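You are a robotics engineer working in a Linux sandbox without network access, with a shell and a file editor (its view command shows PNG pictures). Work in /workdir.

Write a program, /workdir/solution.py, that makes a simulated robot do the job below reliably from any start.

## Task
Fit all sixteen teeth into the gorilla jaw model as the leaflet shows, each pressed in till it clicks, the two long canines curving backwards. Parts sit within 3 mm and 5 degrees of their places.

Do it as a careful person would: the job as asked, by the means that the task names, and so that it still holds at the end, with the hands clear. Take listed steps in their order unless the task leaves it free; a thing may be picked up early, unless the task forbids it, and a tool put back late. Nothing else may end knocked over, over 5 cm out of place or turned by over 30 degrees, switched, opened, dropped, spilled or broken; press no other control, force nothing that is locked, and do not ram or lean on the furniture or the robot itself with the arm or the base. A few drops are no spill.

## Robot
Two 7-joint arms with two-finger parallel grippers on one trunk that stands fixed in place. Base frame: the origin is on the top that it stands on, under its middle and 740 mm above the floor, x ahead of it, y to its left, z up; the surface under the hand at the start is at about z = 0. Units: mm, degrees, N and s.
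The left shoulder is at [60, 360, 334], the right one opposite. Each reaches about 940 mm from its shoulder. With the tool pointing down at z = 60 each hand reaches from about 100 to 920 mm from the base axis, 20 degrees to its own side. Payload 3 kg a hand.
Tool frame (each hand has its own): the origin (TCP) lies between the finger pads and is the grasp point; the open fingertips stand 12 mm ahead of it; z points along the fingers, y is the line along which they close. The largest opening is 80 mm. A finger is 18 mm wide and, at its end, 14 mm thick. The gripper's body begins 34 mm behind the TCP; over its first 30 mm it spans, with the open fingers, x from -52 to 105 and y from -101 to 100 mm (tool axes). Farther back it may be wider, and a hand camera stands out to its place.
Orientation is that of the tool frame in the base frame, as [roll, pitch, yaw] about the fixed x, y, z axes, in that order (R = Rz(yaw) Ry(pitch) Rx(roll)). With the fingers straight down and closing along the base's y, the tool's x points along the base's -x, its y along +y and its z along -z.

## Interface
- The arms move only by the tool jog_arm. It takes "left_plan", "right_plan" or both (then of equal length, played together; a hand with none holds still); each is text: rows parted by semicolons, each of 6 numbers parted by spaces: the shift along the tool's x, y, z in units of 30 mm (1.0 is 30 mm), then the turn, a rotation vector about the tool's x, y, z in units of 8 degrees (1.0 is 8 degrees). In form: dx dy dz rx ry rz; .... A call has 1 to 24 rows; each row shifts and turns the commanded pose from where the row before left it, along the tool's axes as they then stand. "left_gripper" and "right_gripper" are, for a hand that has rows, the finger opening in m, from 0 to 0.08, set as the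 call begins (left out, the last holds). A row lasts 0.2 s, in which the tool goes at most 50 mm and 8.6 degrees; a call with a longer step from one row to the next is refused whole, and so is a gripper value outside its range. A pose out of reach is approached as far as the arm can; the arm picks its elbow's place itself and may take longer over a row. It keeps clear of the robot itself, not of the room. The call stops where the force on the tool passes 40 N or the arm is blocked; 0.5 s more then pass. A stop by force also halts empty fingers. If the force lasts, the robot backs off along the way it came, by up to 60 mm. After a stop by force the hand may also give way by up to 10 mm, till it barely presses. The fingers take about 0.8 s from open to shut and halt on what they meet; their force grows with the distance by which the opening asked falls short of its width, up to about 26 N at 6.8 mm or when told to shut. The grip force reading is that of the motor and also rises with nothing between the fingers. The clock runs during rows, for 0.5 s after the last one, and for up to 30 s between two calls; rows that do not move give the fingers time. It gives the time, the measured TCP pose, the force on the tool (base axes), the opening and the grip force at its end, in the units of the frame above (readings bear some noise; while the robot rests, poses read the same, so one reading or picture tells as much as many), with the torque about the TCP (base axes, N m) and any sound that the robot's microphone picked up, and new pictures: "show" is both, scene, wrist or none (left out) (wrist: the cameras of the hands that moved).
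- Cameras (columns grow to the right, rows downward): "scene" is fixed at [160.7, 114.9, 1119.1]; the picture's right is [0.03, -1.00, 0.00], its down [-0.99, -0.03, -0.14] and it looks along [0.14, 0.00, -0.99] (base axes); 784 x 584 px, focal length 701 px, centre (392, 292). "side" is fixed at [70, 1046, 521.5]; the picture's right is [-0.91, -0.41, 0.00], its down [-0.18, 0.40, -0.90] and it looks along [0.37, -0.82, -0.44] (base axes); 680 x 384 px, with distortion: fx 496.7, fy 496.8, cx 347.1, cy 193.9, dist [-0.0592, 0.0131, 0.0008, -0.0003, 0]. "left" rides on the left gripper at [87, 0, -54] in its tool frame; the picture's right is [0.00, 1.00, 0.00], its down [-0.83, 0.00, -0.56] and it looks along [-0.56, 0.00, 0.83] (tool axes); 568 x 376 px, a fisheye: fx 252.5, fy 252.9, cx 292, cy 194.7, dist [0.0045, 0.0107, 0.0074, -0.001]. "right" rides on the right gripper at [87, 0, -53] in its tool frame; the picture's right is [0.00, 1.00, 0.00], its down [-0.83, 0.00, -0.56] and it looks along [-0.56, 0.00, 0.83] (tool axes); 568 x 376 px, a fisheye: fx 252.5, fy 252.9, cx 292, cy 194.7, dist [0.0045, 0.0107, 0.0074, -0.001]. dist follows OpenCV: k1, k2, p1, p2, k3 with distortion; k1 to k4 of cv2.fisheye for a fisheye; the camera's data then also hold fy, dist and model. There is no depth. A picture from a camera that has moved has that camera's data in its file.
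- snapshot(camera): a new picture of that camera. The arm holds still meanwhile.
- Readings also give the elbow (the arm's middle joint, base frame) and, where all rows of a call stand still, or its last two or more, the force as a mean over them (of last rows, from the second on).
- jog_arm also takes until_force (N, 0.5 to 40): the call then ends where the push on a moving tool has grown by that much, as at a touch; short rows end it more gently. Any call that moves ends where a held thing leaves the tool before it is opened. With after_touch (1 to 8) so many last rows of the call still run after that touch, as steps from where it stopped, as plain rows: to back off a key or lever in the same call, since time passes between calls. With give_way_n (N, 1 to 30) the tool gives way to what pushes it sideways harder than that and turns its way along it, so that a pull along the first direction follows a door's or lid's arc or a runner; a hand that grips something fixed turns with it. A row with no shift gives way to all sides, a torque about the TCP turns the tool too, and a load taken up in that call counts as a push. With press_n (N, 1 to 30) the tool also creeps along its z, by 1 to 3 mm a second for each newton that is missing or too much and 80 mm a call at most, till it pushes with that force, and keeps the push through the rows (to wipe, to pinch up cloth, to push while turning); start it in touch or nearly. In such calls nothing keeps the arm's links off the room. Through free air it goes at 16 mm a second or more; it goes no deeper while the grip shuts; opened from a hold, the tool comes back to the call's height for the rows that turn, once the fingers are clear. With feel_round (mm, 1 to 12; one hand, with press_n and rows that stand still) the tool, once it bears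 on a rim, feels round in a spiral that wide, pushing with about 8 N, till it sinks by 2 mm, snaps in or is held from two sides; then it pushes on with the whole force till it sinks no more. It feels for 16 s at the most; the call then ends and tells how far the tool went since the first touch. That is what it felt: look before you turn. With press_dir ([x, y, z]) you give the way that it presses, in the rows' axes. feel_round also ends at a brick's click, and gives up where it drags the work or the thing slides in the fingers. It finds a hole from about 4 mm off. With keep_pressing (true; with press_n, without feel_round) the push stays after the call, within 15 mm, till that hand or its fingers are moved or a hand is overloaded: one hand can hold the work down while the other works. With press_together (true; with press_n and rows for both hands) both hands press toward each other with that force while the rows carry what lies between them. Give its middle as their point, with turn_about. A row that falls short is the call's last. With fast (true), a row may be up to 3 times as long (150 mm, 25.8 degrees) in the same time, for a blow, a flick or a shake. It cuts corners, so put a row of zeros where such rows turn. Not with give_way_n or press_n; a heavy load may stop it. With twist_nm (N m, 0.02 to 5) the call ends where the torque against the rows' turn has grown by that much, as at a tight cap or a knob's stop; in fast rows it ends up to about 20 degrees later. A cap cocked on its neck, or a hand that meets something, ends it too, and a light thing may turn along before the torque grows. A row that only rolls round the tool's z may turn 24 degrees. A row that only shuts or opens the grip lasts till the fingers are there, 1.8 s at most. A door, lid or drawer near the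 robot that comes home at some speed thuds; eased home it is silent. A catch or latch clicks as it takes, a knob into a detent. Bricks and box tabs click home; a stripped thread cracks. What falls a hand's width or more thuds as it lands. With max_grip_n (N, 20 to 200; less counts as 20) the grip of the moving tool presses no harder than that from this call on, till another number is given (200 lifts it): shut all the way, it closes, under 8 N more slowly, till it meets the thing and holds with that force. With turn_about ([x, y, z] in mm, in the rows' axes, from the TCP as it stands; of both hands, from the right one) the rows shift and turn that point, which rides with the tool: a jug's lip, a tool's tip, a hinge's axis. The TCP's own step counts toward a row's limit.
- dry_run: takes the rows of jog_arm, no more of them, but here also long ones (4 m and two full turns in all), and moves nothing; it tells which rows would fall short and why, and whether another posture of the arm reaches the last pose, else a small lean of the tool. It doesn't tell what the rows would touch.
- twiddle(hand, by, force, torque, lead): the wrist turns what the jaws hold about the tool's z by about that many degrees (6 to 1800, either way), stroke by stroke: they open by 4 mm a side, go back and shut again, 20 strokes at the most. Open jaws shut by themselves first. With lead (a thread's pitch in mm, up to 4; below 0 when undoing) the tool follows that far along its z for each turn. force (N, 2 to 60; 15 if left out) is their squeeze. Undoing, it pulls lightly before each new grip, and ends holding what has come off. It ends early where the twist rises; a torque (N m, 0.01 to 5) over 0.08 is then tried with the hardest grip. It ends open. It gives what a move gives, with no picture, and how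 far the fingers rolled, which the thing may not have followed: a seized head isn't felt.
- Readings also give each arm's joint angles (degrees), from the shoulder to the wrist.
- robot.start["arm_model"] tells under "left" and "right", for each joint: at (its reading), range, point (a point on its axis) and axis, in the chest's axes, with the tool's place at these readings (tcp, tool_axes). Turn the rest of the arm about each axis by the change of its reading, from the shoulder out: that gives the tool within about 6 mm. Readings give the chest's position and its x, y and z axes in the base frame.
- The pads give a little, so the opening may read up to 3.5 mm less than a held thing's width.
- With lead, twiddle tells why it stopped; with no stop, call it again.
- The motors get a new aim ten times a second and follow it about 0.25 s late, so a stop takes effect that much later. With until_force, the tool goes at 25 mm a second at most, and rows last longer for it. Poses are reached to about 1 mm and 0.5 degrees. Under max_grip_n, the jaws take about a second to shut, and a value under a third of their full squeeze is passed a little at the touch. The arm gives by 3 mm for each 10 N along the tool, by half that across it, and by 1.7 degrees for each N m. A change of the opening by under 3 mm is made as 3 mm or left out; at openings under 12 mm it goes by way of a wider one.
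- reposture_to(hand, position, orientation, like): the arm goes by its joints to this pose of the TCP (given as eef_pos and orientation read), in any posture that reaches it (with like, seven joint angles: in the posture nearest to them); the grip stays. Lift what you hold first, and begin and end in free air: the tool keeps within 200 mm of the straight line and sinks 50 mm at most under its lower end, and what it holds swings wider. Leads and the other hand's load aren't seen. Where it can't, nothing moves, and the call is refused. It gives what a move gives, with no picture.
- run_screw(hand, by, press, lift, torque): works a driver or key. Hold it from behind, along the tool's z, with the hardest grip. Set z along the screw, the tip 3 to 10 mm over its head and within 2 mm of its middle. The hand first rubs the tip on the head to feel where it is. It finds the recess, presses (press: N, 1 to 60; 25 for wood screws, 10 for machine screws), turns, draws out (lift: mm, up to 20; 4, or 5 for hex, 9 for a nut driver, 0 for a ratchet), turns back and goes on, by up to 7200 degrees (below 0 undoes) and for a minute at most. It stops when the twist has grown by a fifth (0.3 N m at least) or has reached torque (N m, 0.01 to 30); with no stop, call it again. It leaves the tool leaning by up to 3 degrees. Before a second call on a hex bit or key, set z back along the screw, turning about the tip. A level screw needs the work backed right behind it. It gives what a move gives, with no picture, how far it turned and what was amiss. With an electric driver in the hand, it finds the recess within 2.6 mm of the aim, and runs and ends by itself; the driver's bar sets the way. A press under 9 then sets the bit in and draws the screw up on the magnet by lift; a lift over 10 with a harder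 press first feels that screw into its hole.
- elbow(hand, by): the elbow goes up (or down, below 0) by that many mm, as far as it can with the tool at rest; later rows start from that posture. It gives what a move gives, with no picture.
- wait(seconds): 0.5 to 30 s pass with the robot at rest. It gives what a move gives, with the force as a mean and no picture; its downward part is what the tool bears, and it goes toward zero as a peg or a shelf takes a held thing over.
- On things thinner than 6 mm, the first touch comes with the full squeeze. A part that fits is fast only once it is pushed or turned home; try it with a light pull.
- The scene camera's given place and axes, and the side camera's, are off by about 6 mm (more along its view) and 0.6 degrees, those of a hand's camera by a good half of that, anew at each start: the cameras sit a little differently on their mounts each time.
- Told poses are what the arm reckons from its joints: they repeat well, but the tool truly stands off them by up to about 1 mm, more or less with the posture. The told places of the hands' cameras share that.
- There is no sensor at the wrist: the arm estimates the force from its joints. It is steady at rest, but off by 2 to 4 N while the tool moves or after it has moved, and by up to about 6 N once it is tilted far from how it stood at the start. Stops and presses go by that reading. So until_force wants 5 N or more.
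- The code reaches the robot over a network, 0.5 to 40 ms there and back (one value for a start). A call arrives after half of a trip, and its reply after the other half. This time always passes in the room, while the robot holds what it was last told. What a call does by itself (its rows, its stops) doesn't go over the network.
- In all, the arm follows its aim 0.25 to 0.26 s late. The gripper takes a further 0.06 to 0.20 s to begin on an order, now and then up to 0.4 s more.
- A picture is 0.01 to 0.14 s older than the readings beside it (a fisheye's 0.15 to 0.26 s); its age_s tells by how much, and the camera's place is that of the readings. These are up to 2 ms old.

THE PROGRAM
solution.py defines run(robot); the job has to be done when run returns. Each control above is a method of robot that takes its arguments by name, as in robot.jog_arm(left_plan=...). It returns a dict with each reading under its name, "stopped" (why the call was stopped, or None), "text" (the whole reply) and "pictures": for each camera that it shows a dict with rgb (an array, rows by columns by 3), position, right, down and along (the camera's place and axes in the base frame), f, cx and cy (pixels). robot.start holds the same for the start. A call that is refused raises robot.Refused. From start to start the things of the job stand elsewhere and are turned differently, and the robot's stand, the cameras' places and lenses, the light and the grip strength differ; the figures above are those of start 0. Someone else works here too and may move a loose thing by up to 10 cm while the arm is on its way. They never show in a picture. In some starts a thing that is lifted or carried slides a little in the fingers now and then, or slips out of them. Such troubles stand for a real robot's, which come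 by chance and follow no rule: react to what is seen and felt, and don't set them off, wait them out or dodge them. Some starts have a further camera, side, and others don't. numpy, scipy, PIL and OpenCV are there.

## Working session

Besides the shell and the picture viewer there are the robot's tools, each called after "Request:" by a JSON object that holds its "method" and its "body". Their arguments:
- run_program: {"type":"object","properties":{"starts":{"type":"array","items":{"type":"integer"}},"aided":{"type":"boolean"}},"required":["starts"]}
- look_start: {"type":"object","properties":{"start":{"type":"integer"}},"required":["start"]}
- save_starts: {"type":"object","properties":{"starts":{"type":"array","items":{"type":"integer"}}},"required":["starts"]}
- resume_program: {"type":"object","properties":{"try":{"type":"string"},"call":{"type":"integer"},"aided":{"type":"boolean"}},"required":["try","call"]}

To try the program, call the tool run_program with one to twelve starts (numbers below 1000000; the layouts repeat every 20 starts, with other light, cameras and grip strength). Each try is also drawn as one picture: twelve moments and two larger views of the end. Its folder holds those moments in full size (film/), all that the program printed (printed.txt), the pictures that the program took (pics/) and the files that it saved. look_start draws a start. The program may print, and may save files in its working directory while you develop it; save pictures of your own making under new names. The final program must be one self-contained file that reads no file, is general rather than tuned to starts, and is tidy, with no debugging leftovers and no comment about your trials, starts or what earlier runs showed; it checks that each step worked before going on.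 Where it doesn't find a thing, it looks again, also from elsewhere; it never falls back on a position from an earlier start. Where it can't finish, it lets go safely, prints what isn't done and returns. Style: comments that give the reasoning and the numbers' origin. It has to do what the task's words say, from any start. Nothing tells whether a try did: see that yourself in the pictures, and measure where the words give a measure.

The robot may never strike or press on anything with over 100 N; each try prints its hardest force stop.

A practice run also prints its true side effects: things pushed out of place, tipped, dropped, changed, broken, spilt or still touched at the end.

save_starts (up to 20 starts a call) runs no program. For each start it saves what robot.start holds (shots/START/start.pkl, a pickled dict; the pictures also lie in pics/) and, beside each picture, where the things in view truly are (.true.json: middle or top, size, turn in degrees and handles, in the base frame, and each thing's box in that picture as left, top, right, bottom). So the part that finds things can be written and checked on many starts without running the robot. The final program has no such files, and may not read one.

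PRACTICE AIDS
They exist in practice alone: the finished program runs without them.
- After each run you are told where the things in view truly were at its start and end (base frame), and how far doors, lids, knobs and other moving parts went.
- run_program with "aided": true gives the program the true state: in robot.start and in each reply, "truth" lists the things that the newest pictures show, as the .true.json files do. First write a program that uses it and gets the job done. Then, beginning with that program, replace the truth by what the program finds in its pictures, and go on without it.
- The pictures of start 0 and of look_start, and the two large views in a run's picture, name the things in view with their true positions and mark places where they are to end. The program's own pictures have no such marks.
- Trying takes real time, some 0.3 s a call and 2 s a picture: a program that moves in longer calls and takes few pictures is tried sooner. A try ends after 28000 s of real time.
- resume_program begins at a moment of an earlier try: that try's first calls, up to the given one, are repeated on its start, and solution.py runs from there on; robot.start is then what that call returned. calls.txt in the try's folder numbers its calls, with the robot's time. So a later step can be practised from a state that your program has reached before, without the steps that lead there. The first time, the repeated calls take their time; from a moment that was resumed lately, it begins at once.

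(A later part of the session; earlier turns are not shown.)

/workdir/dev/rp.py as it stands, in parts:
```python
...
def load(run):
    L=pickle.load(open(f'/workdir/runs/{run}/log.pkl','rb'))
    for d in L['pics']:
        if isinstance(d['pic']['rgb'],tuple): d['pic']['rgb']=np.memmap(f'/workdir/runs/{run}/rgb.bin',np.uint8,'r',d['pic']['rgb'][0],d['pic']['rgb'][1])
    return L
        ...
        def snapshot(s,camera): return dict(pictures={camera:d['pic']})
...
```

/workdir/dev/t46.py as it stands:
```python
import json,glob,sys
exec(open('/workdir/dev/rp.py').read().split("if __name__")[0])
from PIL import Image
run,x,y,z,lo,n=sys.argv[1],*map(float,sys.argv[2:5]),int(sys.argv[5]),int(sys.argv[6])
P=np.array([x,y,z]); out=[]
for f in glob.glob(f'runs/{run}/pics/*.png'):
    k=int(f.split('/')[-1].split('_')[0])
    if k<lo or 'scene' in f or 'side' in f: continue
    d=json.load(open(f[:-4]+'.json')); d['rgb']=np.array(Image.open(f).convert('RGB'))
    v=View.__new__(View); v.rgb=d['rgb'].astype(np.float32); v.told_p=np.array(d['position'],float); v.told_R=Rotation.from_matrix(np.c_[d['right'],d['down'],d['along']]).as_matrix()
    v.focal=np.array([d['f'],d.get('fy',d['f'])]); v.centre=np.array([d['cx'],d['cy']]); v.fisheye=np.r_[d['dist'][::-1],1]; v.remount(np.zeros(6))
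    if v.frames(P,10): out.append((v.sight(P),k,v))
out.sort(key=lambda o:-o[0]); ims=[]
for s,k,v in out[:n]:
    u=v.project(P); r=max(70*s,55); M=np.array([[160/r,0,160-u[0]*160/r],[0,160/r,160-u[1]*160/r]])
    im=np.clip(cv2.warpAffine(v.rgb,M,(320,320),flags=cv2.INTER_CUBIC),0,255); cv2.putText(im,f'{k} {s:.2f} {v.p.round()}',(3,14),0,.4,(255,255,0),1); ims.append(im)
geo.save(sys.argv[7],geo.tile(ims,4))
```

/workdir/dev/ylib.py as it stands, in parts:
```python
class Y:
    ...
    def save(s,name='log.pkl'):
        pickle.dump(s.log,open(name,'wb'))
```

```bash
cd /workdir && python dev/t46.py 045_start246 495 -27 5 55 8 v/o.png; ls runs/045_start246 runs/045_start246/pics | head -60; grep -n "met something" -B60 -A25 solution.py | sed -n 1,170p
```

```text
runs/045_start246:
calls.txt
film
film.png
pics
printed.txt
solution.py

runs/045_start246/pics:
000_left.json
000_left.png
000_right.json
000_right.png
000_scene.json
000_scene.png
000_side.json
000_side.png
007_scene.json
007_scene.png
012_left.json
012_left.png
015_left.json
015_left.png
019_left.json
019_left.png
023_left.json
023_left.png
026_left.json
026_left.png
030_left.json
030_left.png
033_left.json
033_left.png
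037_left.json
037_left.png
044_right.json
044_right.png
047_right.json
047_right.png
051_right.json
051_right.png
055_right.json
055_right.png
058_right.json
058_right.png
062_right.json
062_right.png
065_right.json
065_right.png
069_right.json
069_right.png
076_left.json
076_left.png
080_left.json
080_left.png
095_right.json
095_right.png
099_right.json
099_right.png
1010_left.json
1325-        tooth = hold.tooth(kind, R, p)
1326-        if tooth.tilt < 125:  # else it would fall back
1327-            yield Stop(R, p, cost + abs(tooth.tilt - 80) / 10, hold, 4., tooth)  # at about 80 they lie best
1328-
1329-
1330-def rakes(tooth, escapes):
1331-    """How the shut fingers can draw a lying tooth along: poses, how far they press, and strokes with their costs.
1332-
1333-    Best, they reach down behind it and rake it towards the wrist. Where there is no room
1334-    for that they bear on it, for their rubber holds it better than the mat does.
1335-    """
1336-    skin, shut, axis = tooth.skin(), hand_boxes(0, 0), tooth.R[:, 2]
1337-    top = skin[skin[:, 2].argmax()]
1338-    for yaw, lean, aside in itertools.product(range(0, 360, 15), range(0, 61, 15), (-8, 0, 8)):
1339-        level, R, slope = rz(yaw) @ DOWN, rz(yaw) @ ry(lean) @ DOWN, np.tan(np.radians(lean)) + 1e-6
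1340-        inward = [(way, cost + 5 * (1 + unit(way) @ level[:, 0]) + lean / 30)
1341-                  for way, cost in escapes if unit(way) @ level[:, 0] < -.6]
1342-        for past in range(3 if lean else -9, 34, 6):  # from the top to the fingertips' lower edge
1343-            # That edge can sink till the tooth meets their end or their face, or till they near the floor.
1344-            edge = top + level @ (past, aside, 0)
1345-            x, y, z = ((skin - edge) @ level).T
1346-            touch, free = ((z + np.maximum(x * slope, -(x + berth) / slope))[abs(y) < 14].min() - berth
1347-                           for berth in (0, 1.5))
1348-            p = edge - R @ (-9, 0, 12)
1349-            deepest = min(top[2] - tooth.floor - 3, p[2] - underside(shut, R) - .1)
1350-            # A stroke that passes over 10 mm from the tooth's middle only spins it, or misses it.
1351-            ways = [(way, cost + wide / 6) for way, cost in inward
1352-                    if (wide := abs(unit(way) @ rz(90) @ (tooth.middle - edge))) < 10]
1353-            if min(free, deepest) > top[2] - tooth.middle[2] - 1:
1354-                yield R, p - min(free, deepest) * UP, 0., ways
1355-                break
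1356-            if past == -9:  # flat on its top; drawn across its length, it rolls and falls behind
1357-                yield R, p - (touch + PRESS) * UP, PRESS, [
1358-                    (way, cost + 3 + 3 * length(np.cross(unit(way), axis)) + abs(aside) / 8) for way, cost in escapes]
1359-            elif lean and past < 10 and deepest > 2:  # not lengthwise: it may tip up and wedge under a leaning finger
1360-                sink = min(touch + PRESS, deepest)
1361-                yield R, p - sink * UP, PRESS, [(way, cost + 2 + 5 * np.exp(1 - sink / 3))
1362-                                                for way, cost in ways if abs(unit(way) @ axis) < .75]
1363-
1364-
1365-def shoves(tooth, escapes):
1366-    """Like rakes, but pushing with a finger's back: that way round they are narrow, to follow a tooth along a wall."""
1367-    skin, shut = padded(tooth.skin(), 1), hand_boxes(0, 0)
1368-    for (way, cost), yaw, aside in itertools.product(escapes, (75, 90, 105, 255, 270, 285), range(-8, 9, 4)):
1369-        heading = rz(bearing(way))
1370-        R, low = heading @ rz(yaw) @ DOWN, np.r_[tooth.middle[:2], tooth.floor + 15]  # the tips 3 mm off the floor
1371-        behind = (low + heading @ (-back, aside, 0) for back in itertools.count(24, 3))
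1372-        yield R, next(p for p in behind if hand_room(skin, shut, R, p) > 0), 0., [(way, cost + 1 + abs(aside) / 4)]
1373-
1374-
1375-class Planner:
1376-    """Picks, among the ways to make a move, the one with the most room and the easiest postures."""
1377-
1378-    def __init__(self, world, arms):
1379-        self.world, self.arms = world, arms
1380-        self.chance, self.whim = np.random.default_rng(0), np.zeros(13)
1381-        self.doubt = 0    # how many setbacks there have been in a row
1382-        self.daring = 0.  # by how much the berths are cut
1383-        self.verdicts = {}  # of shut_in, which takes a second
1384-        self.strokes = []  # the stops from which teeth have been dragged
1385:        self.barred = []  # grips on the way down to which the hand met something
1386-        self.parked = {}  # for each arm, the other one at rest, as obstacles
1387-        for arm, other in zip(arms, arms[::-1]):
1388-            p = PARK * (1, other.side, 1)
1389-            other.rest = Stop(DOWN, p, 0., arm=other, q=other.solve(DOWN[None], p[None])[0][0])
1390-            hand = padded(p + grid([0], [-50, 50], [70]), 70)
1391-            # Its shoulder is a drum 260 mm long, on the second joint's axis.
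1392-            drum = padded(other.shoulder + np.outer([-70, -35, 35, 70], other.chain(other.rest.q[None])[3][0, 1]), 65)
1393-            self.parked[arm] = np.vstack([np.c_[other.balls(other.rest.q)[0], LINK_RADII - 15], hand, drum,
1394-                                          post(*other.shoulder[:2], 88, 600)])
1395-
1396-    def rethink(self):
1397-        """After a setback chance has a say in the costs, or the same plan would fail the same way."""
1398-        self.doubt, self.whim = self.doubt + 1, self.chance.normal(size=13)
1399-
1400-    def room(self, stop, obstacles):
1401-        room = hand_room(obstacles, stop.boxes(), stop.R, stop.p)
1402-        if any(length(stop.p - old.p) < 4 and abs(stop.R - old.R).max() < .1 for old in self.barred):
1403-            return -np.inf
1404-        # A fingertip's corner fits between the points that stand for a fixture.
1405-        return min(room, -self.world.depth(stop.tips()) - FINGERS[0, 6]) if abs(room) < 5 else room
1406-
1407-    def reachable(self, stops, arms, without=None):
1408-        """The cheaper stops, once for each arm that can come down on them, with the cost of that added."""
1409-        obstacles, result = self.world.obstacles(without), []
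1410-        rooms = [self.room(stop, obstacles) for stop in stops]
--
1839-                (p, 300.) for p in self.hints[::-1] + sorted(everywhere, key=lambda p: length(p - here))]
1840-            points = [(p, d) for p, d in points if all(length((p - q)[:2]) > 30 or d < e for q, e in looked)]
1841-            if not points:
1842-                break
1843-            looked.append(points[0])
1844-            with suppress(Setback):  # a place that can't be looked at is left out
1845-                point, distance = points[0]
1846-                view = self.look_at(point, self.arms, distance, azimuth)
1847-                self.follow(view, point)
1848-                world.take_in(view)
1849-        self.hints, self.lost = [], {kind: max(self.missing(kind), 0) for kind in ORDER}
1850-
1851-    def inspect(self):
1852-        """See from above that every tooth that clicked is in its socket; if not, that socket is open again."""
1853-        world, jaw = self.world, self.world.jaw
1854-        view = self.look_at(jaw.p + jaw.TOP * UP, self.arms, 230)
1855-        self.follow(view, jaw.p)
1856-        for socket in list(world.fitted):
1857-            rows, columns, labels = Sketch(view, jaw.seated(socket)).pixels()
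1858-            if view.shows["ivory"][rows, columns][labels == LABELS.index("ivory")].mean() < .25:
1859-                print(f"Beginning anew: the {socket.kind} that clicked isn't in its socket.")
1860-                world.fitted.remove(socket)
1861-
1862-    # ------------------------------------------------------------ taking and bringing
1863-
1864-    @staticmethod
1865-    def alike(stop, other):
1866-        """So that a picture taken for the one serves for the other."""
1867-        return (stop.arm is other.arm and length((stop.p - other.p)[:2]) < 15
1868-                and length(turn_of(stop.R.T @ other.R)) < 20)
1869-
1870-    def approach(self, stop, plan):
1871-        """Bring a hand over a tooth. plan gives the possible stops for it, and is asked again after a close look."""
1872-        world, daring = self.world, self.planner.daring + 1  # a close look makes things surer
1873-        for look in range(4):
1874-            tooth, view = stop.tooth, self.hover(stop, HOVER)
1875-            away = self.follow(view, tooth.p, search_lost=look == 0)
1876-            if view.plain(tooth, world.solids() + world.pale_solids()) > .6:  # else the last picture has to do
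1877-                tooth.trust = 0.
1878-            world.take_in(view)
1879-            same = [t for t in world.teeth
1880-                    if t.kind == tooth.kind and length(t.middle - tooth.middle) < 14 and t.trust > .3]
1881-            if not same:
1882-                self.hints.append(tooth.middle)
1883-                raise Setback(f"the {tooth.kind} isn't where it was")
1884-            self.planner.daring = daring
1885-            before, stop = stop, min(plan(same[0]), key=self.planner.effort, default=None)
1886-            if stop is None:
1887-                raise Setback(f"from close by, there is no room to take the {tooth.kind}")
1888-            if self.alike(stop, before) and not away:
1889-                stop.arm.grip(stop.gap)
1890-                stop.arm.reach(stop.R, np.r_[stop.p[:2], stop.arm.aim[1][2]])
1891-                return stop
1892-        raise Setback(f"the plan for the {tooth.kind} doesn't settle")
1893-
1894-    def take(self, stop):
1895-        arm, tooth = stop.arm, stop.tooth
1896-        reply = arm.move(stop.R, stop.p, until_force=TOUCH)
1897-        if reply["stopped"]:
1898-            self.planner.barred.append(stop)
1899:            raise Setback(f"the hand met something on its way down to the {tooth.kind}")
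1900-        arm.confirm(reply)
1901-        width = arm.grip(0)
1902-        self.world.teeth.remove(tooth)
1903-        self.hints.append(tooth.middle)
1904-        arm.load = stop
1905-        if not min(2 * tooth.shape.half.min(), stop.hold.width) - 5 < width < stop.hold.width + 3:
1906-            arm.release(stop.gap)
1907-            self.world.teeth.append(replace(tooth, trust=0.))
1908-            raise Setback(f"the fingers missed the {tooth.kind}")
1909-
1910-    def bring(self, take, targets):
1911-        """Carry the held tooth over the best target and aim there from a picture; gives the stop to go down to."""
1912-        arm, kind = take.arm, take.tooth.kind
1913-        stop, sought = self.planner.best(list(targets(take.hold)), [arm]), []
1914-        for _ in range(5):
1915-            if stop is None:
1916-                raise Setback(f"the {kind} can't be brought anywhere as it is held")
1917-            # With its tip 25 mm over the rim, the root doesn't hide the hole from the camera.
1918-            view = self.hover(stop, 25 + SHAPES[kind].depth - stop.drop)
1919-            if not arm.holding():
1920-                raise Setback(f"the {kind} slipped out")
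1921-            R, p = arm.pose()
```

View /workdir/v/o.png

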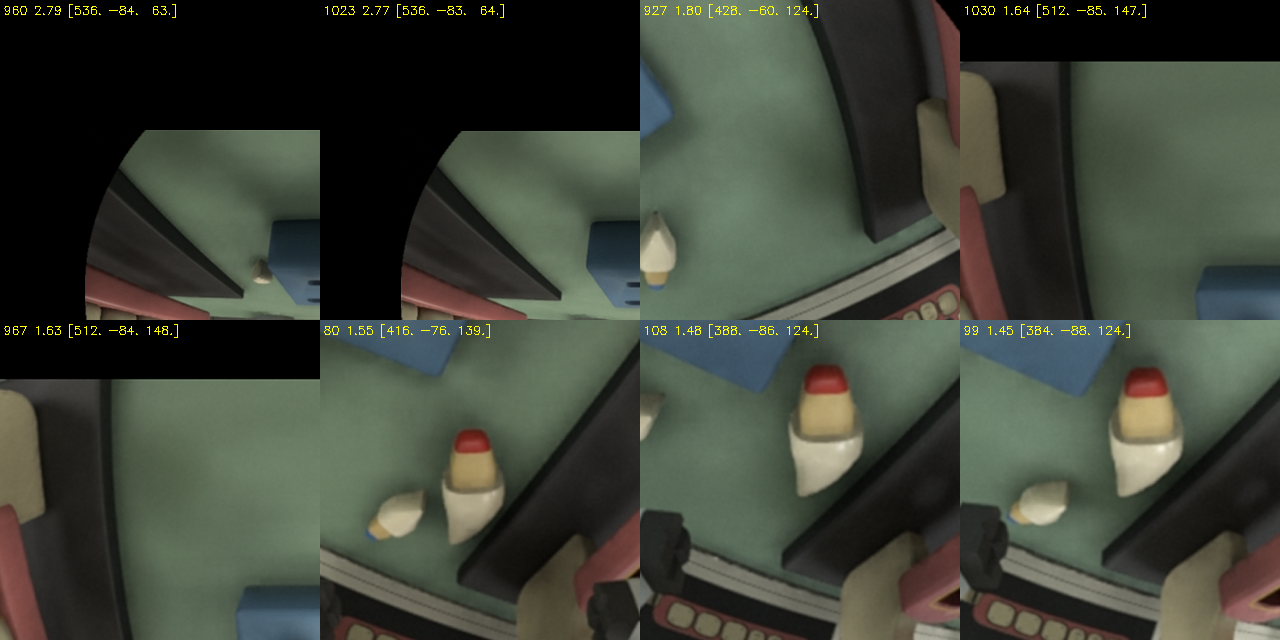

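```bash
cd /workdir && python -c "
from PIL import Image
import json
fs=['058_right','062_right','065_right','069_right','076_left','080_left']
W=Image.new('RGB',(568*3,376*2))
for i,f in enumerate(fs):
    W.paste(Image.open(f'runs/045_start246/pics/{f}.png'),(568*(i%3),376*(i//3)))
    d=json.load(open(f'runs/045_start246/pics/{f}.json')); print(f,d['position'],d['along'],d['right'])
W.save('v/o.png')
"; sed -n 60,100p runs/045_start246/calls.txt; grep -n "^TOUCH" solution.py
```

```text
058_right [474.2, -39.7, 268.8] [0.0911, 0.0, -0.9959] [-0.001, 1.0, -0.0001]
062_right [314.2, -39.9, 269.5] [0.0914, 0.0004, -0.9958] [-0.0014, 1.0, 0.0003]
065_right [314.1, -300.3, 269.0] [0.0948, 0.001, -0.9955] [-0.0017, 1.0, 0.0008]
069_right [474.1, -300.3, 269.3] [0.0946, 0.0008, -0.9955] [-0.0018, 1.0, 0.0007]
076_left [466.7, 113.5, 311.0] [0.343, 0.001, -0.9393] [0.0003, 1.0, 0.0011]
080_left [416.5, -76.4, 138.8] [0.4903, 0.2812, -0.825] [-0.4997, 0.8662, -0.0017]
60 84.4 s reposture_to
61 86.5 s jog_arm
62 86.5 s snapshot
63 97.8 s reposture_to
64 99.5 s jog_arm
65 99.5 s snapshot
66 103.2 s jog_arm
67 103.9 s jog_arm
68 106.4 s jog_arm
69 111.1 s jog_arm
70 111.9 s jog_arm
71 113.1 s jog_arm
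72 115.3 s reposture_to
73 117.6 s reposture_to
74 119.5 s reposture_to
75 121.3 s reposture_to
76 122.6 s jog_arm
77 122.6 s snapshot
78 130.2 s reposture_to
79 131.9 s jog_arm
80 131.9 s snapshot
81 135.7 s jog_arm
82 136.4 s jog_arm
83 139.1 s jog_arm
84 147.7 s jog_arm
85 148.4 s reposture_to
86 150.2 s jog_arm
87 150.2 s snapshot
88 154.0 s jog_arm
89 154.7 s jog_arm
90 157.2 s jog_arm
91 158.9 s jog_arm
92 160.2 s jog_arm
93 161.2 s reposture_to
94 162.2 s reposture_to
95 163.1 s reposture_to
96 164.1 s reposture_to
97 165.0 s reposture_to
98 166.0 s reposture_to
99 166.7 s jog_arm
100 169.2 s jog_arm
1640:TOUCH = 10.  # N; the force reading is off by up to 6 N with nothing touched
```

View /workdir/v/o.png

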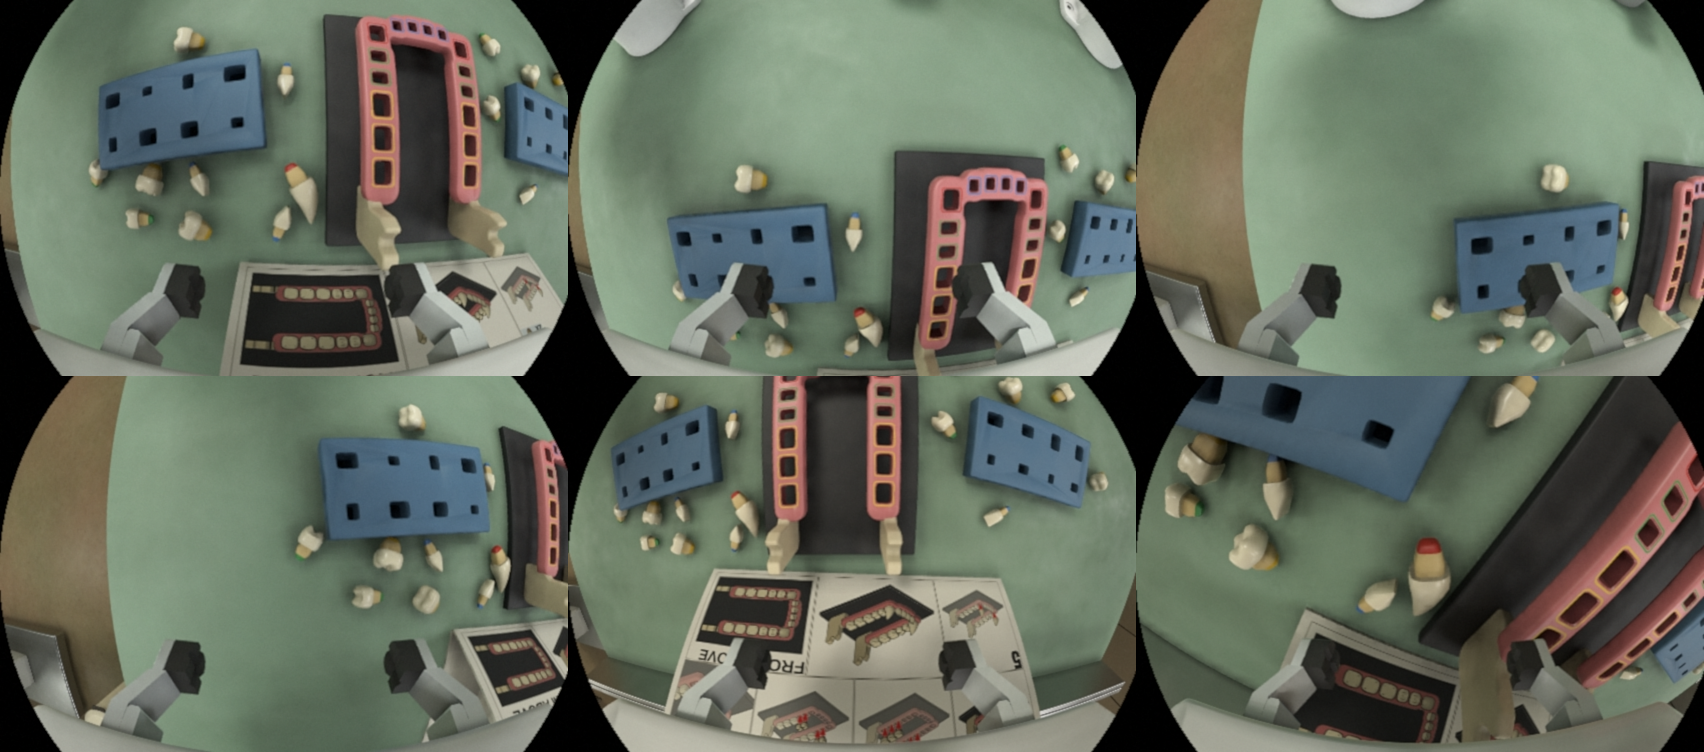

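```bash
cd /workdir && cat > solution.py <<'EOF'
def run(robot):
    print(robot.start["text"][:1500])
    for camera in ("left", "scene", "side"):
        try:
            robot.snapshot(camera=camera)
        except Exception as e:
            print(e)
EOF
sed -n '/^class Arm/,/^class [A-Z]/p' dev/final_045.py | head -260
```

```text
class Arm:
    """One arm: its kinematics, from the model that the robot gives, and its moves."""

    def __init__(self, robot, name, readings):
        self.robot, self.name, self.readings = robot, name, readings
        self.side = 1 if name == "left" else -1
        model = robot.start["arm_model"][name]
        chest_R, chest_p = np.array(readings["chest axes"]).T, np.array(readings["chest position"])
        self.zero = np.array(model["at"])
        self.low, self.high = np.array(model["range"]).T
        self.low[5] = -10  # folded further back, the hand comes near its own forearm
        self.points = np.array(model["point"]) @ chest_R.T + chest_p
        self.axes = unit(np.array(model["axis"]) @ chest_R.T)
        self.cross = np.array([np.cross(np.eye(3), axis) for axis in self.axes])
        self.tcp = chest_R @ model["tcp"] + chest_p
        self.tool = Rotation.from_matrix(chest_R @ np.array(model["tool_axes"]).T).as_matrix()
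        self.shoulder = self.points[0]
        self.aim = R, p = self.pose()
        self.eye = (robot.start["pictures"][name]["position"] - p) @ R  # its camera's told place, in the tool frame
        self.mount = np.zeros(6)  # how the camera truly sits, see View
        self.mat = None           # the mat's colour in the camera's first picture; later ones may not show it
        self.load = None          # the stop at which it shut on a tooth, till it opens again
        self.clicks = 0           # how many the microphone has picked up during this arm's moves
        self.balked = []          # places of the wrist to which the robot wouldn't go
        self.balks = 0            # how many of the last moves in a row were such

    def read(self, name):
        return np.array(self.readings[f"{self.name}_{name}"], float)

    def pose(self):
        return Rotation.from_euler("xyz", self.read("orientation"), degrees=True).as_matrix(), self.read("eef_pos")

    def chain(self, q):
        """Tool poses, joint points and joint axes for many rows of joint angles."""
        angle = np.radians(q - self.zero)[..., None, None]
        steps = np.eye(3) + np.sin(angle) * self.cross + (1 - np.cos(angle)) * (self.cross @ self.cross)
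        R, shift = np.tile(np.eye(3), (len(q), 1, 1)), np.zeros((len(q), 3))
        points, axes = np.empty((2, len(q), 7, 3))
        for i in range(7):
            points[:, i], axes[:, i] = R @ self.points[i] + shift, R @ self.axes[i]
            R = R @ steps[:, i]
            shift = points[:, i] - R @ self.points[i]
        return R @ self.tool, R @ self.tcp + shift, points, axes

    def balls(self, q):
        points, axes = self.chain(np.atleast_2d(q))[2:]
        return points[:, 4:5] + LINK_SHARES * (points[:, 3:4] - points[:, 4:5]) - self.side * LINK_ASIDES * axes[:, 5:6]

    def strain(self, q):
        """A posture's cost and its slope: joints near their ends, or the elbow swung aside."""
        below, above = np.exp((self.low - q) / 10), np.exp((q - self.high) / 10)
        swing = np.array([0, 0, 1, 0, .3, 0, 0]) / 70 ** 2
        return (4 * (below + above) + swing * q * q).sum(-1), .4 * (above - below) + 2 * swing * q

    def postures(self, R, p):
        """Three first guesses for each tool pose: elbow up, and swung to either side."""
        q = np.repeat([[0., 0, 0, 130, 0, 50, 0], [-45, 25, 45, 130, -30, 40, 0],
                       [45, 25, -45, 130, 30, 40, 0]], len(p), 0)
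        R, p = np.tile(R, (3, 1, 1)), np.tile(p, (3, 1))
        q[:, 0] -= self.side * bearing((p - WRIST * R[:, :, 2] - self.shoulder).T)  # the arms mirror each other
        rest = self.chain(q)[0].transpose(0, 2, 1) @ R
        roll = -self.side * np.degrees(np.arctan2(rest[:, 1, 0] - rest[:, 0, 1], rest[:, 0, 0] + rest[:, 1, 1]))
        middle = (self.low[6] + self.high[6]) / 2
        q[:, 6] = (roll - middle + 180) % 360 - 180 + middle
        return q

    def solve(self, R, p, near=None):
        """Joint angles and their strain (inf: out of reach) for many tool poses."""
        count = len(p)
        q = self.postures(R, p) if near is None else near
        R, p = np.tile(R, (len(q) // count, 1, 1)), np.tile(p, (len(q) // count, 1))
        for step in range(30):
            q = np.clip(q, self.low, self.high)
            now_R, now_p, points, axes = self.chain(q)
            error = np.hstack([(p - now_p) / 300, np.cross(now_R, R, axis=1).sum(2) / 2])
            J = np.concatenate([np.cross(axes, now_p[:, None] - points) / 300, axes], 2)
            # The spare joint is spent on easing the strain, save in the last steps.
            ease = np.clip(-12 * self.strain(q)[1], -.15, .15) * (step < 26)
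            need = error - (ease[:, None] @ J)[:, 0]
            weights = np.linalg.solve(J.transpose(0, 2, 1) @ J + 1e-3 * np.eye(6), need[..., None])
            change = np.degrees((J @ weights)[..., 0] + ease)
            q = q + change / np.maximum(1, abs(change).max(1, keepdims=True) / 20)
        # The robot's own moves want a few degrees to spare in each joint.
        good = (abs(error).max(1) < 2e-3) & (np.minimum(q - self.low, self.high - q).min(1) > 4)
        good &= (now_R * R).sum((1, 2)) > 2
        strain = np.where(good, self.strain(q)[0], np.inf).reshape(-1, count)
        best = strain.argmin(0)
        return q.reshape(-1, count, 7)[best, np.arange(count)], strain.min(0)

    def above(self, R, p):
        """The TCP's place at the height of travel, where the wrist is level with the shoulders.

        The arm can't fold it nearer its own than 345 mm; wrist and hand keep clear of the other.
        """
        other = self.shoulder * (1, -1, 1)
        for shoulder, back, least in ((self.shoulder, WRIST, 345), (other, WRIST, 285), (other, 50, 250)):
            out = (p - back * R[..., 2] - shoulder) * (1, 1, 0)
            p = p + (np.maximum(least - length(out), 0) * (p[..., 2] < TRAVEL - 1))[..., None] * unit(out)
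        return np.maximum(p, (-np.inf, -np.inf, TRAVEL))

    def note(self, reply, R, p):
        """Keep the readings and the commanded pose, from which the next rows start."""
        self.readings.update(reply)
        self.clicks += "snap" in str(reply.get("heard"))
        self.aim = self.pose() if reply["stopped"] else (R, p)
        return reply

    def confirm(self, reply):
        """A move through free air has to end where it was meant to."""
        (R, p), (aim_R, aim_p) = self.pose(), self.aim
        if reply["stopped"] or length(p - aim_p) > 4 or length(turn_of(R.T @ aim_R)) > 3:
            if not reply["stopped"]:
                self.balked.append(aim_p - WRIST * aim_R[:, 2])
                self.balks += 1
            self.aim = R, p
            raise Setback("the tooth slipped out" if self.load and not self.holding()
                          else f"the {self.name} arm didn't get to its aim")
        self.balks = 0

    def move(self, R, p, step=30., gap=None, rest=0, **options):
        """Go straight to a pose, by step mm a row; gap sets the fingers as the move begins."""
        from_R, from_p = self.aim
        spin = turn_of(from_R.T @ R)
        count = int(max(length(p - from_p) / step, length(spin) / 6)) + 1
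        rows = [np.r_[(from_R @ turn(spin * i / count)).T @ (p - from_p) / 30, spin / 8] / count
                for i in range(count)] + [np.zeros(6)] * rest
        if gap is not None:
            options[f"{self.name}_gripper"] = float(np.clip(gap, 0, 80)) / 1000
        for first in range(0, len(rows), 24):
            plan = ";".join(" ".join(f"{v:.5f}" for v in row) for row in rows[first:first + 24])
            reply = self.note(self.robot.jog_arm(**{f"{self.name}_plan": plan}, **options), R, p)
            if reply["stopped"]:
                break
        return reply

    def reach(self, R, p, **options):
        self.confirm(self.move(R, p, **options))

    def shift(self, by, **options):
        return self.move(self.aim[0], self.aim[1] + by, **options)

    def grip(self, gap):
        self.shift(np.zeros(3), gap=gap, rest=4)  # a second of still rows, for the fingers
        return float(self.read("finger_gap"))

    def release(self, gap):
        self.grip(gap)
        self.load = None

    def holding(self):
        return self.load is not None and self.read("finger_gap") > 8  # an incisor, the thinnest, reads 14

    def look(self):
        self.readings.update(self.robot.snapshot(camera=self.name))
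        (R, p), gap = self.pose(), float(self.read("finger_gap"))
        # The camera is fast to the tool, whereas its told place strays from the tool's with the posture.
        view = View(dict(self.readings["pictures"][self.name], position=p + R @ self.eye), self.mount, self.mat)
        self.mat = view.mat
        finger = hand_boxes(gap, gap)[:len(FINGERS), :6].reshape(-1, 3, 2).transpose(0, 2, 1) + [[-2, 0, -2], [2, 3, 2]]
        view.hand = [(R, p, np.vstack([finger, np.sort(finger * (1, -1, 1), 1)]))]
        if self.holding():
            view.hand.append(self.load.hold.tooth(self.load.tooth.kind, R, p).solid(1))
        return view

    def swing(self, q, pose=None):
        """Go to joint angles, in pieces so short that the robot's own way is the straight one."""
        start = self.read("joint angles")
        run = length(np.diff(self.chain(np.linspace(start, q, 9))[1], axis=0)).sum()
        # A long piece gets up to 500 mm a second, and would fling a tooth that slips; one of 70 mm, half that.
        count = 4 * (int(max(*abs(q - start) / [50, 50, 60, 50, 90, 60, 170], run / 70 if self.load else 0)) + 1)
        way = start + np.linspace(0, 1, count + 1)[1:, None] * (q - start)
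        poses = list(zip(*self.chain(way)[:2]))
        poses[-1] = pose or poses[-1]
        for last in range(3, count, 4):
            R, p = poses[last]
            angles = Rotation.from_matrix(R).as_euler("xyz", degrees=True)
            try:
                self.confirm(self.note(self.robot.reposture_to(
                    hand=self.name, position=p.tolist(), orientation=angles.tolist(), like=way[last].tolist()), R, p))
            except self.robot.Refused:  # too near the robot itself; led by rows, the arm swings its elbow aside
                for R, p in poses[last - 3:last + 1]:
                    self.reach(R, p)


# ---------------------------------------------------------------- what is where

def padded(points, radius):
    return np.c_[points, np.full(len(points), radius)]


def post(x, y, radius, height):
    return padded(grid([x], [y], np.arange(0, height, 25)), radius)


JAW_SKIN = np.vstack([box_skin(*block, 5) for block in Jaw.BLOCKS])
RACK_SKIN = box_skin(*Rack.BLOCKS[0], 5)
# The scene camera's round foot, the plate on that and the rod, which leans back; then the
# arms' bases, with the berth that the robot itself keeps round them (dry_run tells it).
FURNITURE = np.vstack([post(0, 0, 50, 60), padded(box_skin((-70, -27, 88), (70, 27, 108), 7), 2),
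                       padded(np.linspace((10, 0, 100), (-90, 0, 900), 33), 25),
                       *(post(x, y, *size) for x, *size in ((60, 104, 175), (-20, 115, 25)) for y in (-360, 360))])
WALL = padded(grid([30, 80, 130], np.arange(-800, 801, 25), [20, 60, 100]), 30)  # along the far edge, from its face


class World:
```

Request:
{"method": "resume_program", "body": {"try": "045_start246", "call": 69}}

```text
start 246: the program ran to its end; ended at 111 s after 3 calls; force stops 0; side effects: jaw canine2 is still touched; picture: runs/046_start246/film.png
truly, at the start (base frame, mm): gorilla jaw model middle [423.0, 90.0, 47.0], turned -90.0 degrees; molar tooth middle [322.0, 315.0, 11.0], turned 43.0 degrees; incisor tooth middle [377.0, -47.0, 7.0], turned -26.0 degrees; canine tooth middle [267.0, 525.0, 11.0], turned 93.0 degrees; premolar tooth middle [388.0, 218.0, 10.0], turned -44.0 degrees; molar tooth middle [304.0, 404.0, 12.0], turned -139.0 degrees; incisor tooth middle [495.0, 299.0, 9.0], turned 34.0 degrees; molar tooth middle [418.0, 500.0, 12.0], turned 44.0 degrees; premolar tooth middle [290.0, 229.0, 10.0], turned 119.0 degrees; molar tooth middle [481.0, -198.0, 12.0], turned 155.0 degrees; premolar tooth middle [472.0, -285.0, 10.0], turned -121.0 degrees; incisor tooth middle [529.0, -51.0, 7.0], turned 1.0 degrees; molar tooth middle [535.0, -144.0, 11.0], turned 58.0 degrees; premolar tooth middle [527.0, -220.0, 10.0], turned -4.0 degrees; canine tooth middle [495.0, -27.0, 11.0], turned 59.0 degrees; molar tooth middle [322.0, -158.0, 11.0], turned 83.0 degrees
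truly, at the end (base frame, mm): gorilla jaw model middle [423.0, 90.0, 47.0], turned -90.0 degrees; molar tooth middle [322.0, 315.0, 11.0], turned 43.0 degrees; incisor tooth middle [377.0, -47.0, 7.0], turned -26.0 degrees; canine tooth middle [267.0, 525.0, 11.0], turned 93.0 degrees; premolar tooth middle [388.0, 218.0, 10.0], turned -44.0 degrees; molar tooth middle [304.0, 404.0, 12.0], turned -139.0 degrees; incisor tooth middle [495.0, 299.0, 9.0], turned 34.0 degrees; molar tooth middle [418.0, 500.0, 12.0], turned 44.0 degrees; premolar tooth middle [290.0, 229.0, 10.0], turned 119.0 degrees; molar tooth middle [481.0, -198.0, 12.0], turned 155.0 degrees; premolar tooth middle [472.0, -285.0, 10.0], turned -121.0 degrees; incisor tooth middle [529.0, -51.0, 7.0], turned 3.0 degrees; molar tooth middle [535.0, -144.0, 11.0], turned 58.0 degrees; premolar tooth middle [527.0, -220.0, 10.0], turned -4.0 degrees; canine tooth middle [464.0, -35.0, 14.0], turned -164.0 degrees; molar tooth middle [322.0, -158.0, 11.0], turned 83.0 degrees
time_s: 111.1
left_eef_pos: [457.5, -42.6, 38.0]
left_orientation: [-179.6, 0.4, -149.9]
left_contact_force: [2.1, 0.8, 8.7]
left_moment: [0.15, -0.2, -0.01]
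left_finger_gap: 0.0
left_gripper_force: 21.9
left_joint angles: [46.4, 32.3, -0.9, 122.6, 0.4, 24.6, 75.4]
left_elbow: [225.9, 187.9, 557.1]
right_eef_pos: [379.9, -620.2, 329.9]
right_orientation: [179.9, -0.1, -179.9]
right_contact_force: [-2.2, 2.7, -3.1]
right_moment: [-0.35, -0.25, 0.02]
right_finger_gap: 80.0
right_gripper_force: 0.0
right_joint angles: [-37.4, -23.3, -1.6, 143.2, -0.8, 60.2, -38.6]
right_elbow: [18.9, -331.9, 657.0]
left joints allow a turn about the tool's z of: [320.0, -80.0]
chest position: [-0.2, 0.2, 333.9]
chest axes: [[1.0, 0.0, 0.0001], [0.0, 1.0, 0.0], [-0.0001, 0.0, 1.0]]
```

View /workdir/runs/045_start246/film.png

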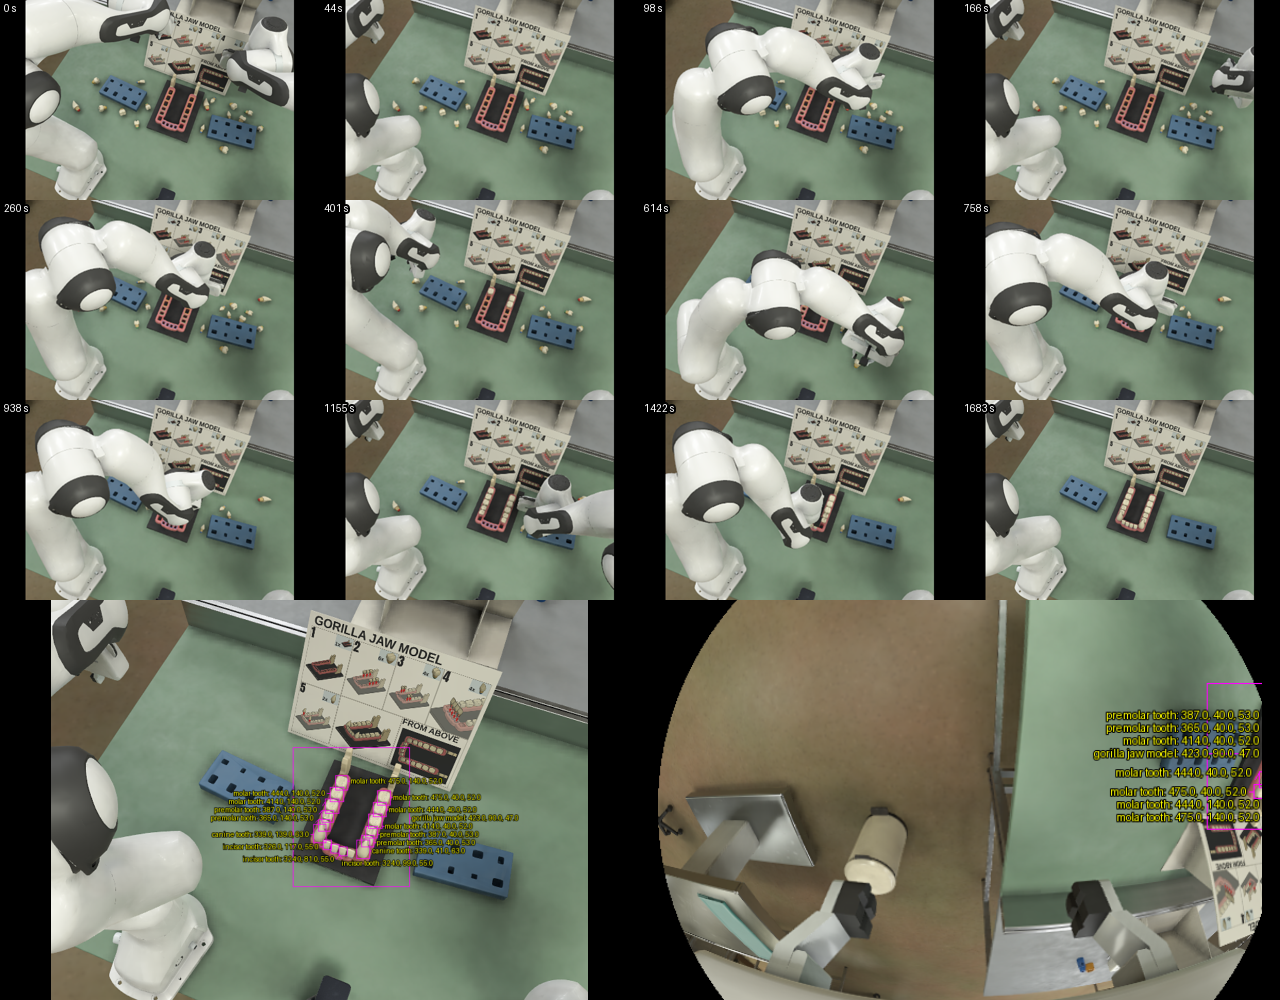

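```bash
cd /workdir && cp dev/final_045.py solution.py && python - <<'EOF'
import re
L=[l.split() for l in open('runs/045_start246/calls.txt') if l[0].isdigit()]
prev=0; out=[]
for l in L:
    t=float(l[1]); out.append(f"{l[0]}:{l[3][0]}{t-prev:.1f}"); prev=t
print(len(L)); print(' '.join(out[56:260]))
EOF
```

```text
1103
57:s0.0 58:r5.0 59:r2.4 60:r1.6 61:j2.1 62:s0.0 63:r11.3 64:j1.7 65:s0.0 66:j3.7 67:j0.7 68:j2.5 69:j4.7 70:j0.8 71:j1.2 72:r2.2 73:r2.3 74:r1.9 75:r1.8 76:j1.3 77:s0.0 78:r7.6 79:j1.7 80:s0.0 81:j3.8 82:j0.7 83:j2.7 84:j8.6 85:r0.7 86:j1.8 87:s0.0 88:j3.8 89:j0.7 90:j2.5 91:j1.7 92:j1.3 93:r1.0 94:r1.0 95:r0.9 96:r1.0 97:r0.9 98:r1.0 99:j0.7 100:j2.5 101:j1.7 102:j5.6 103:r0.9 104:r2.7 105:r2.6 106:r0.9 107:j2.0 108:s0.0 109:j3.0 110:j0.7 111:j2.5 112:j1.8 113:j1.2 114:r1.0 115:r0.8 116:r0.9 117:r0.8 118:r0.9 119:r0.9 120:r0.9 121:r0.9 122:r0.9 123:r0.9 124:r1.1 125:r1.1 126:j1.4 127:s0.0 128:j0.9 129:j1.9 130:j1.8 131:j3.0 132:r2.3 133:r2.2 134:r2.8 135:r3.0 136:j2.3 137:s0.0 138:j3.1 139:j0.8 140:j2.5 141:j1.8 142:j1.0 143:r1.2 144:r1.1 145:r0.9 146:r0.9 147:r1.1 148:j1.3 149:s0.1 150:j1.2 151:j2.1 152:j1.1 153:j1.2 154:j1.1 155:j1.1 156:j1.1 157:j0.8 158:j1.9 159:j5.4 160:r2.0 161:r1.9 162:r2.1 163:j1.7 164:s0.1 165:j2.6 166:j0.7 167:j2.5 168:j1.8 169:j1.1 170:r1.4 171:r1.4 172:r1.5 173:r1.4 174:r1.4 175:r1.5 176:j1.3 177:s0.0 178:j0.9 179:j1.9 180:j1.9 181:j1.8 182:r2.2 183:r2.3 184:r2.8 185:r2.0 186:j2.3 187:s0.0 188:j2.8 189:j0.7 190:j2.6 191:j1.7 192:j1.0 193:r1.3 194:r1.3 195:r1.2 196:j1.4 197:s0.0 198:j1.2 199:j2.1 200:j1.1 201:j1.1 202:j1.2 203:j1.1 204:j1.1 205:j0.7 206:j1.8 207:j4.2 208:r1.9 209:r1.8 210:j1.8 211:s0.0 212:j2.6 213:j0.7 214:j2.5 215:j1.8 216:j1.2 217:r1.3 218:r1.4 219:r1.4 220:j1.3 221:s0.1 222:j1.0 223:j1.9 224:j1.7 225:j1.7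 226:r3.2 227:j1.5 228:s0.0 229:j2.7 230:j0.7 231:j2.6 232:j1.9 233:j1.1 234:r1.2 235:r0.9 236:r0.9 237:r0.9 238:r0.8 239:r0.9 240:r0.9 241:r0.8 242:r0.9 243:j1.3 244:s0.1 245:j0.8 246:j2.0 247:j1.1 248:j1.2 249:j1.1 250:j1.1 251:j1.2 252:j0.7 253:j1.7 254:j3.6 255:r2.3 256:j1.7 257:s0.1 258:j2.3 259:j0.7 260:j2.5
```

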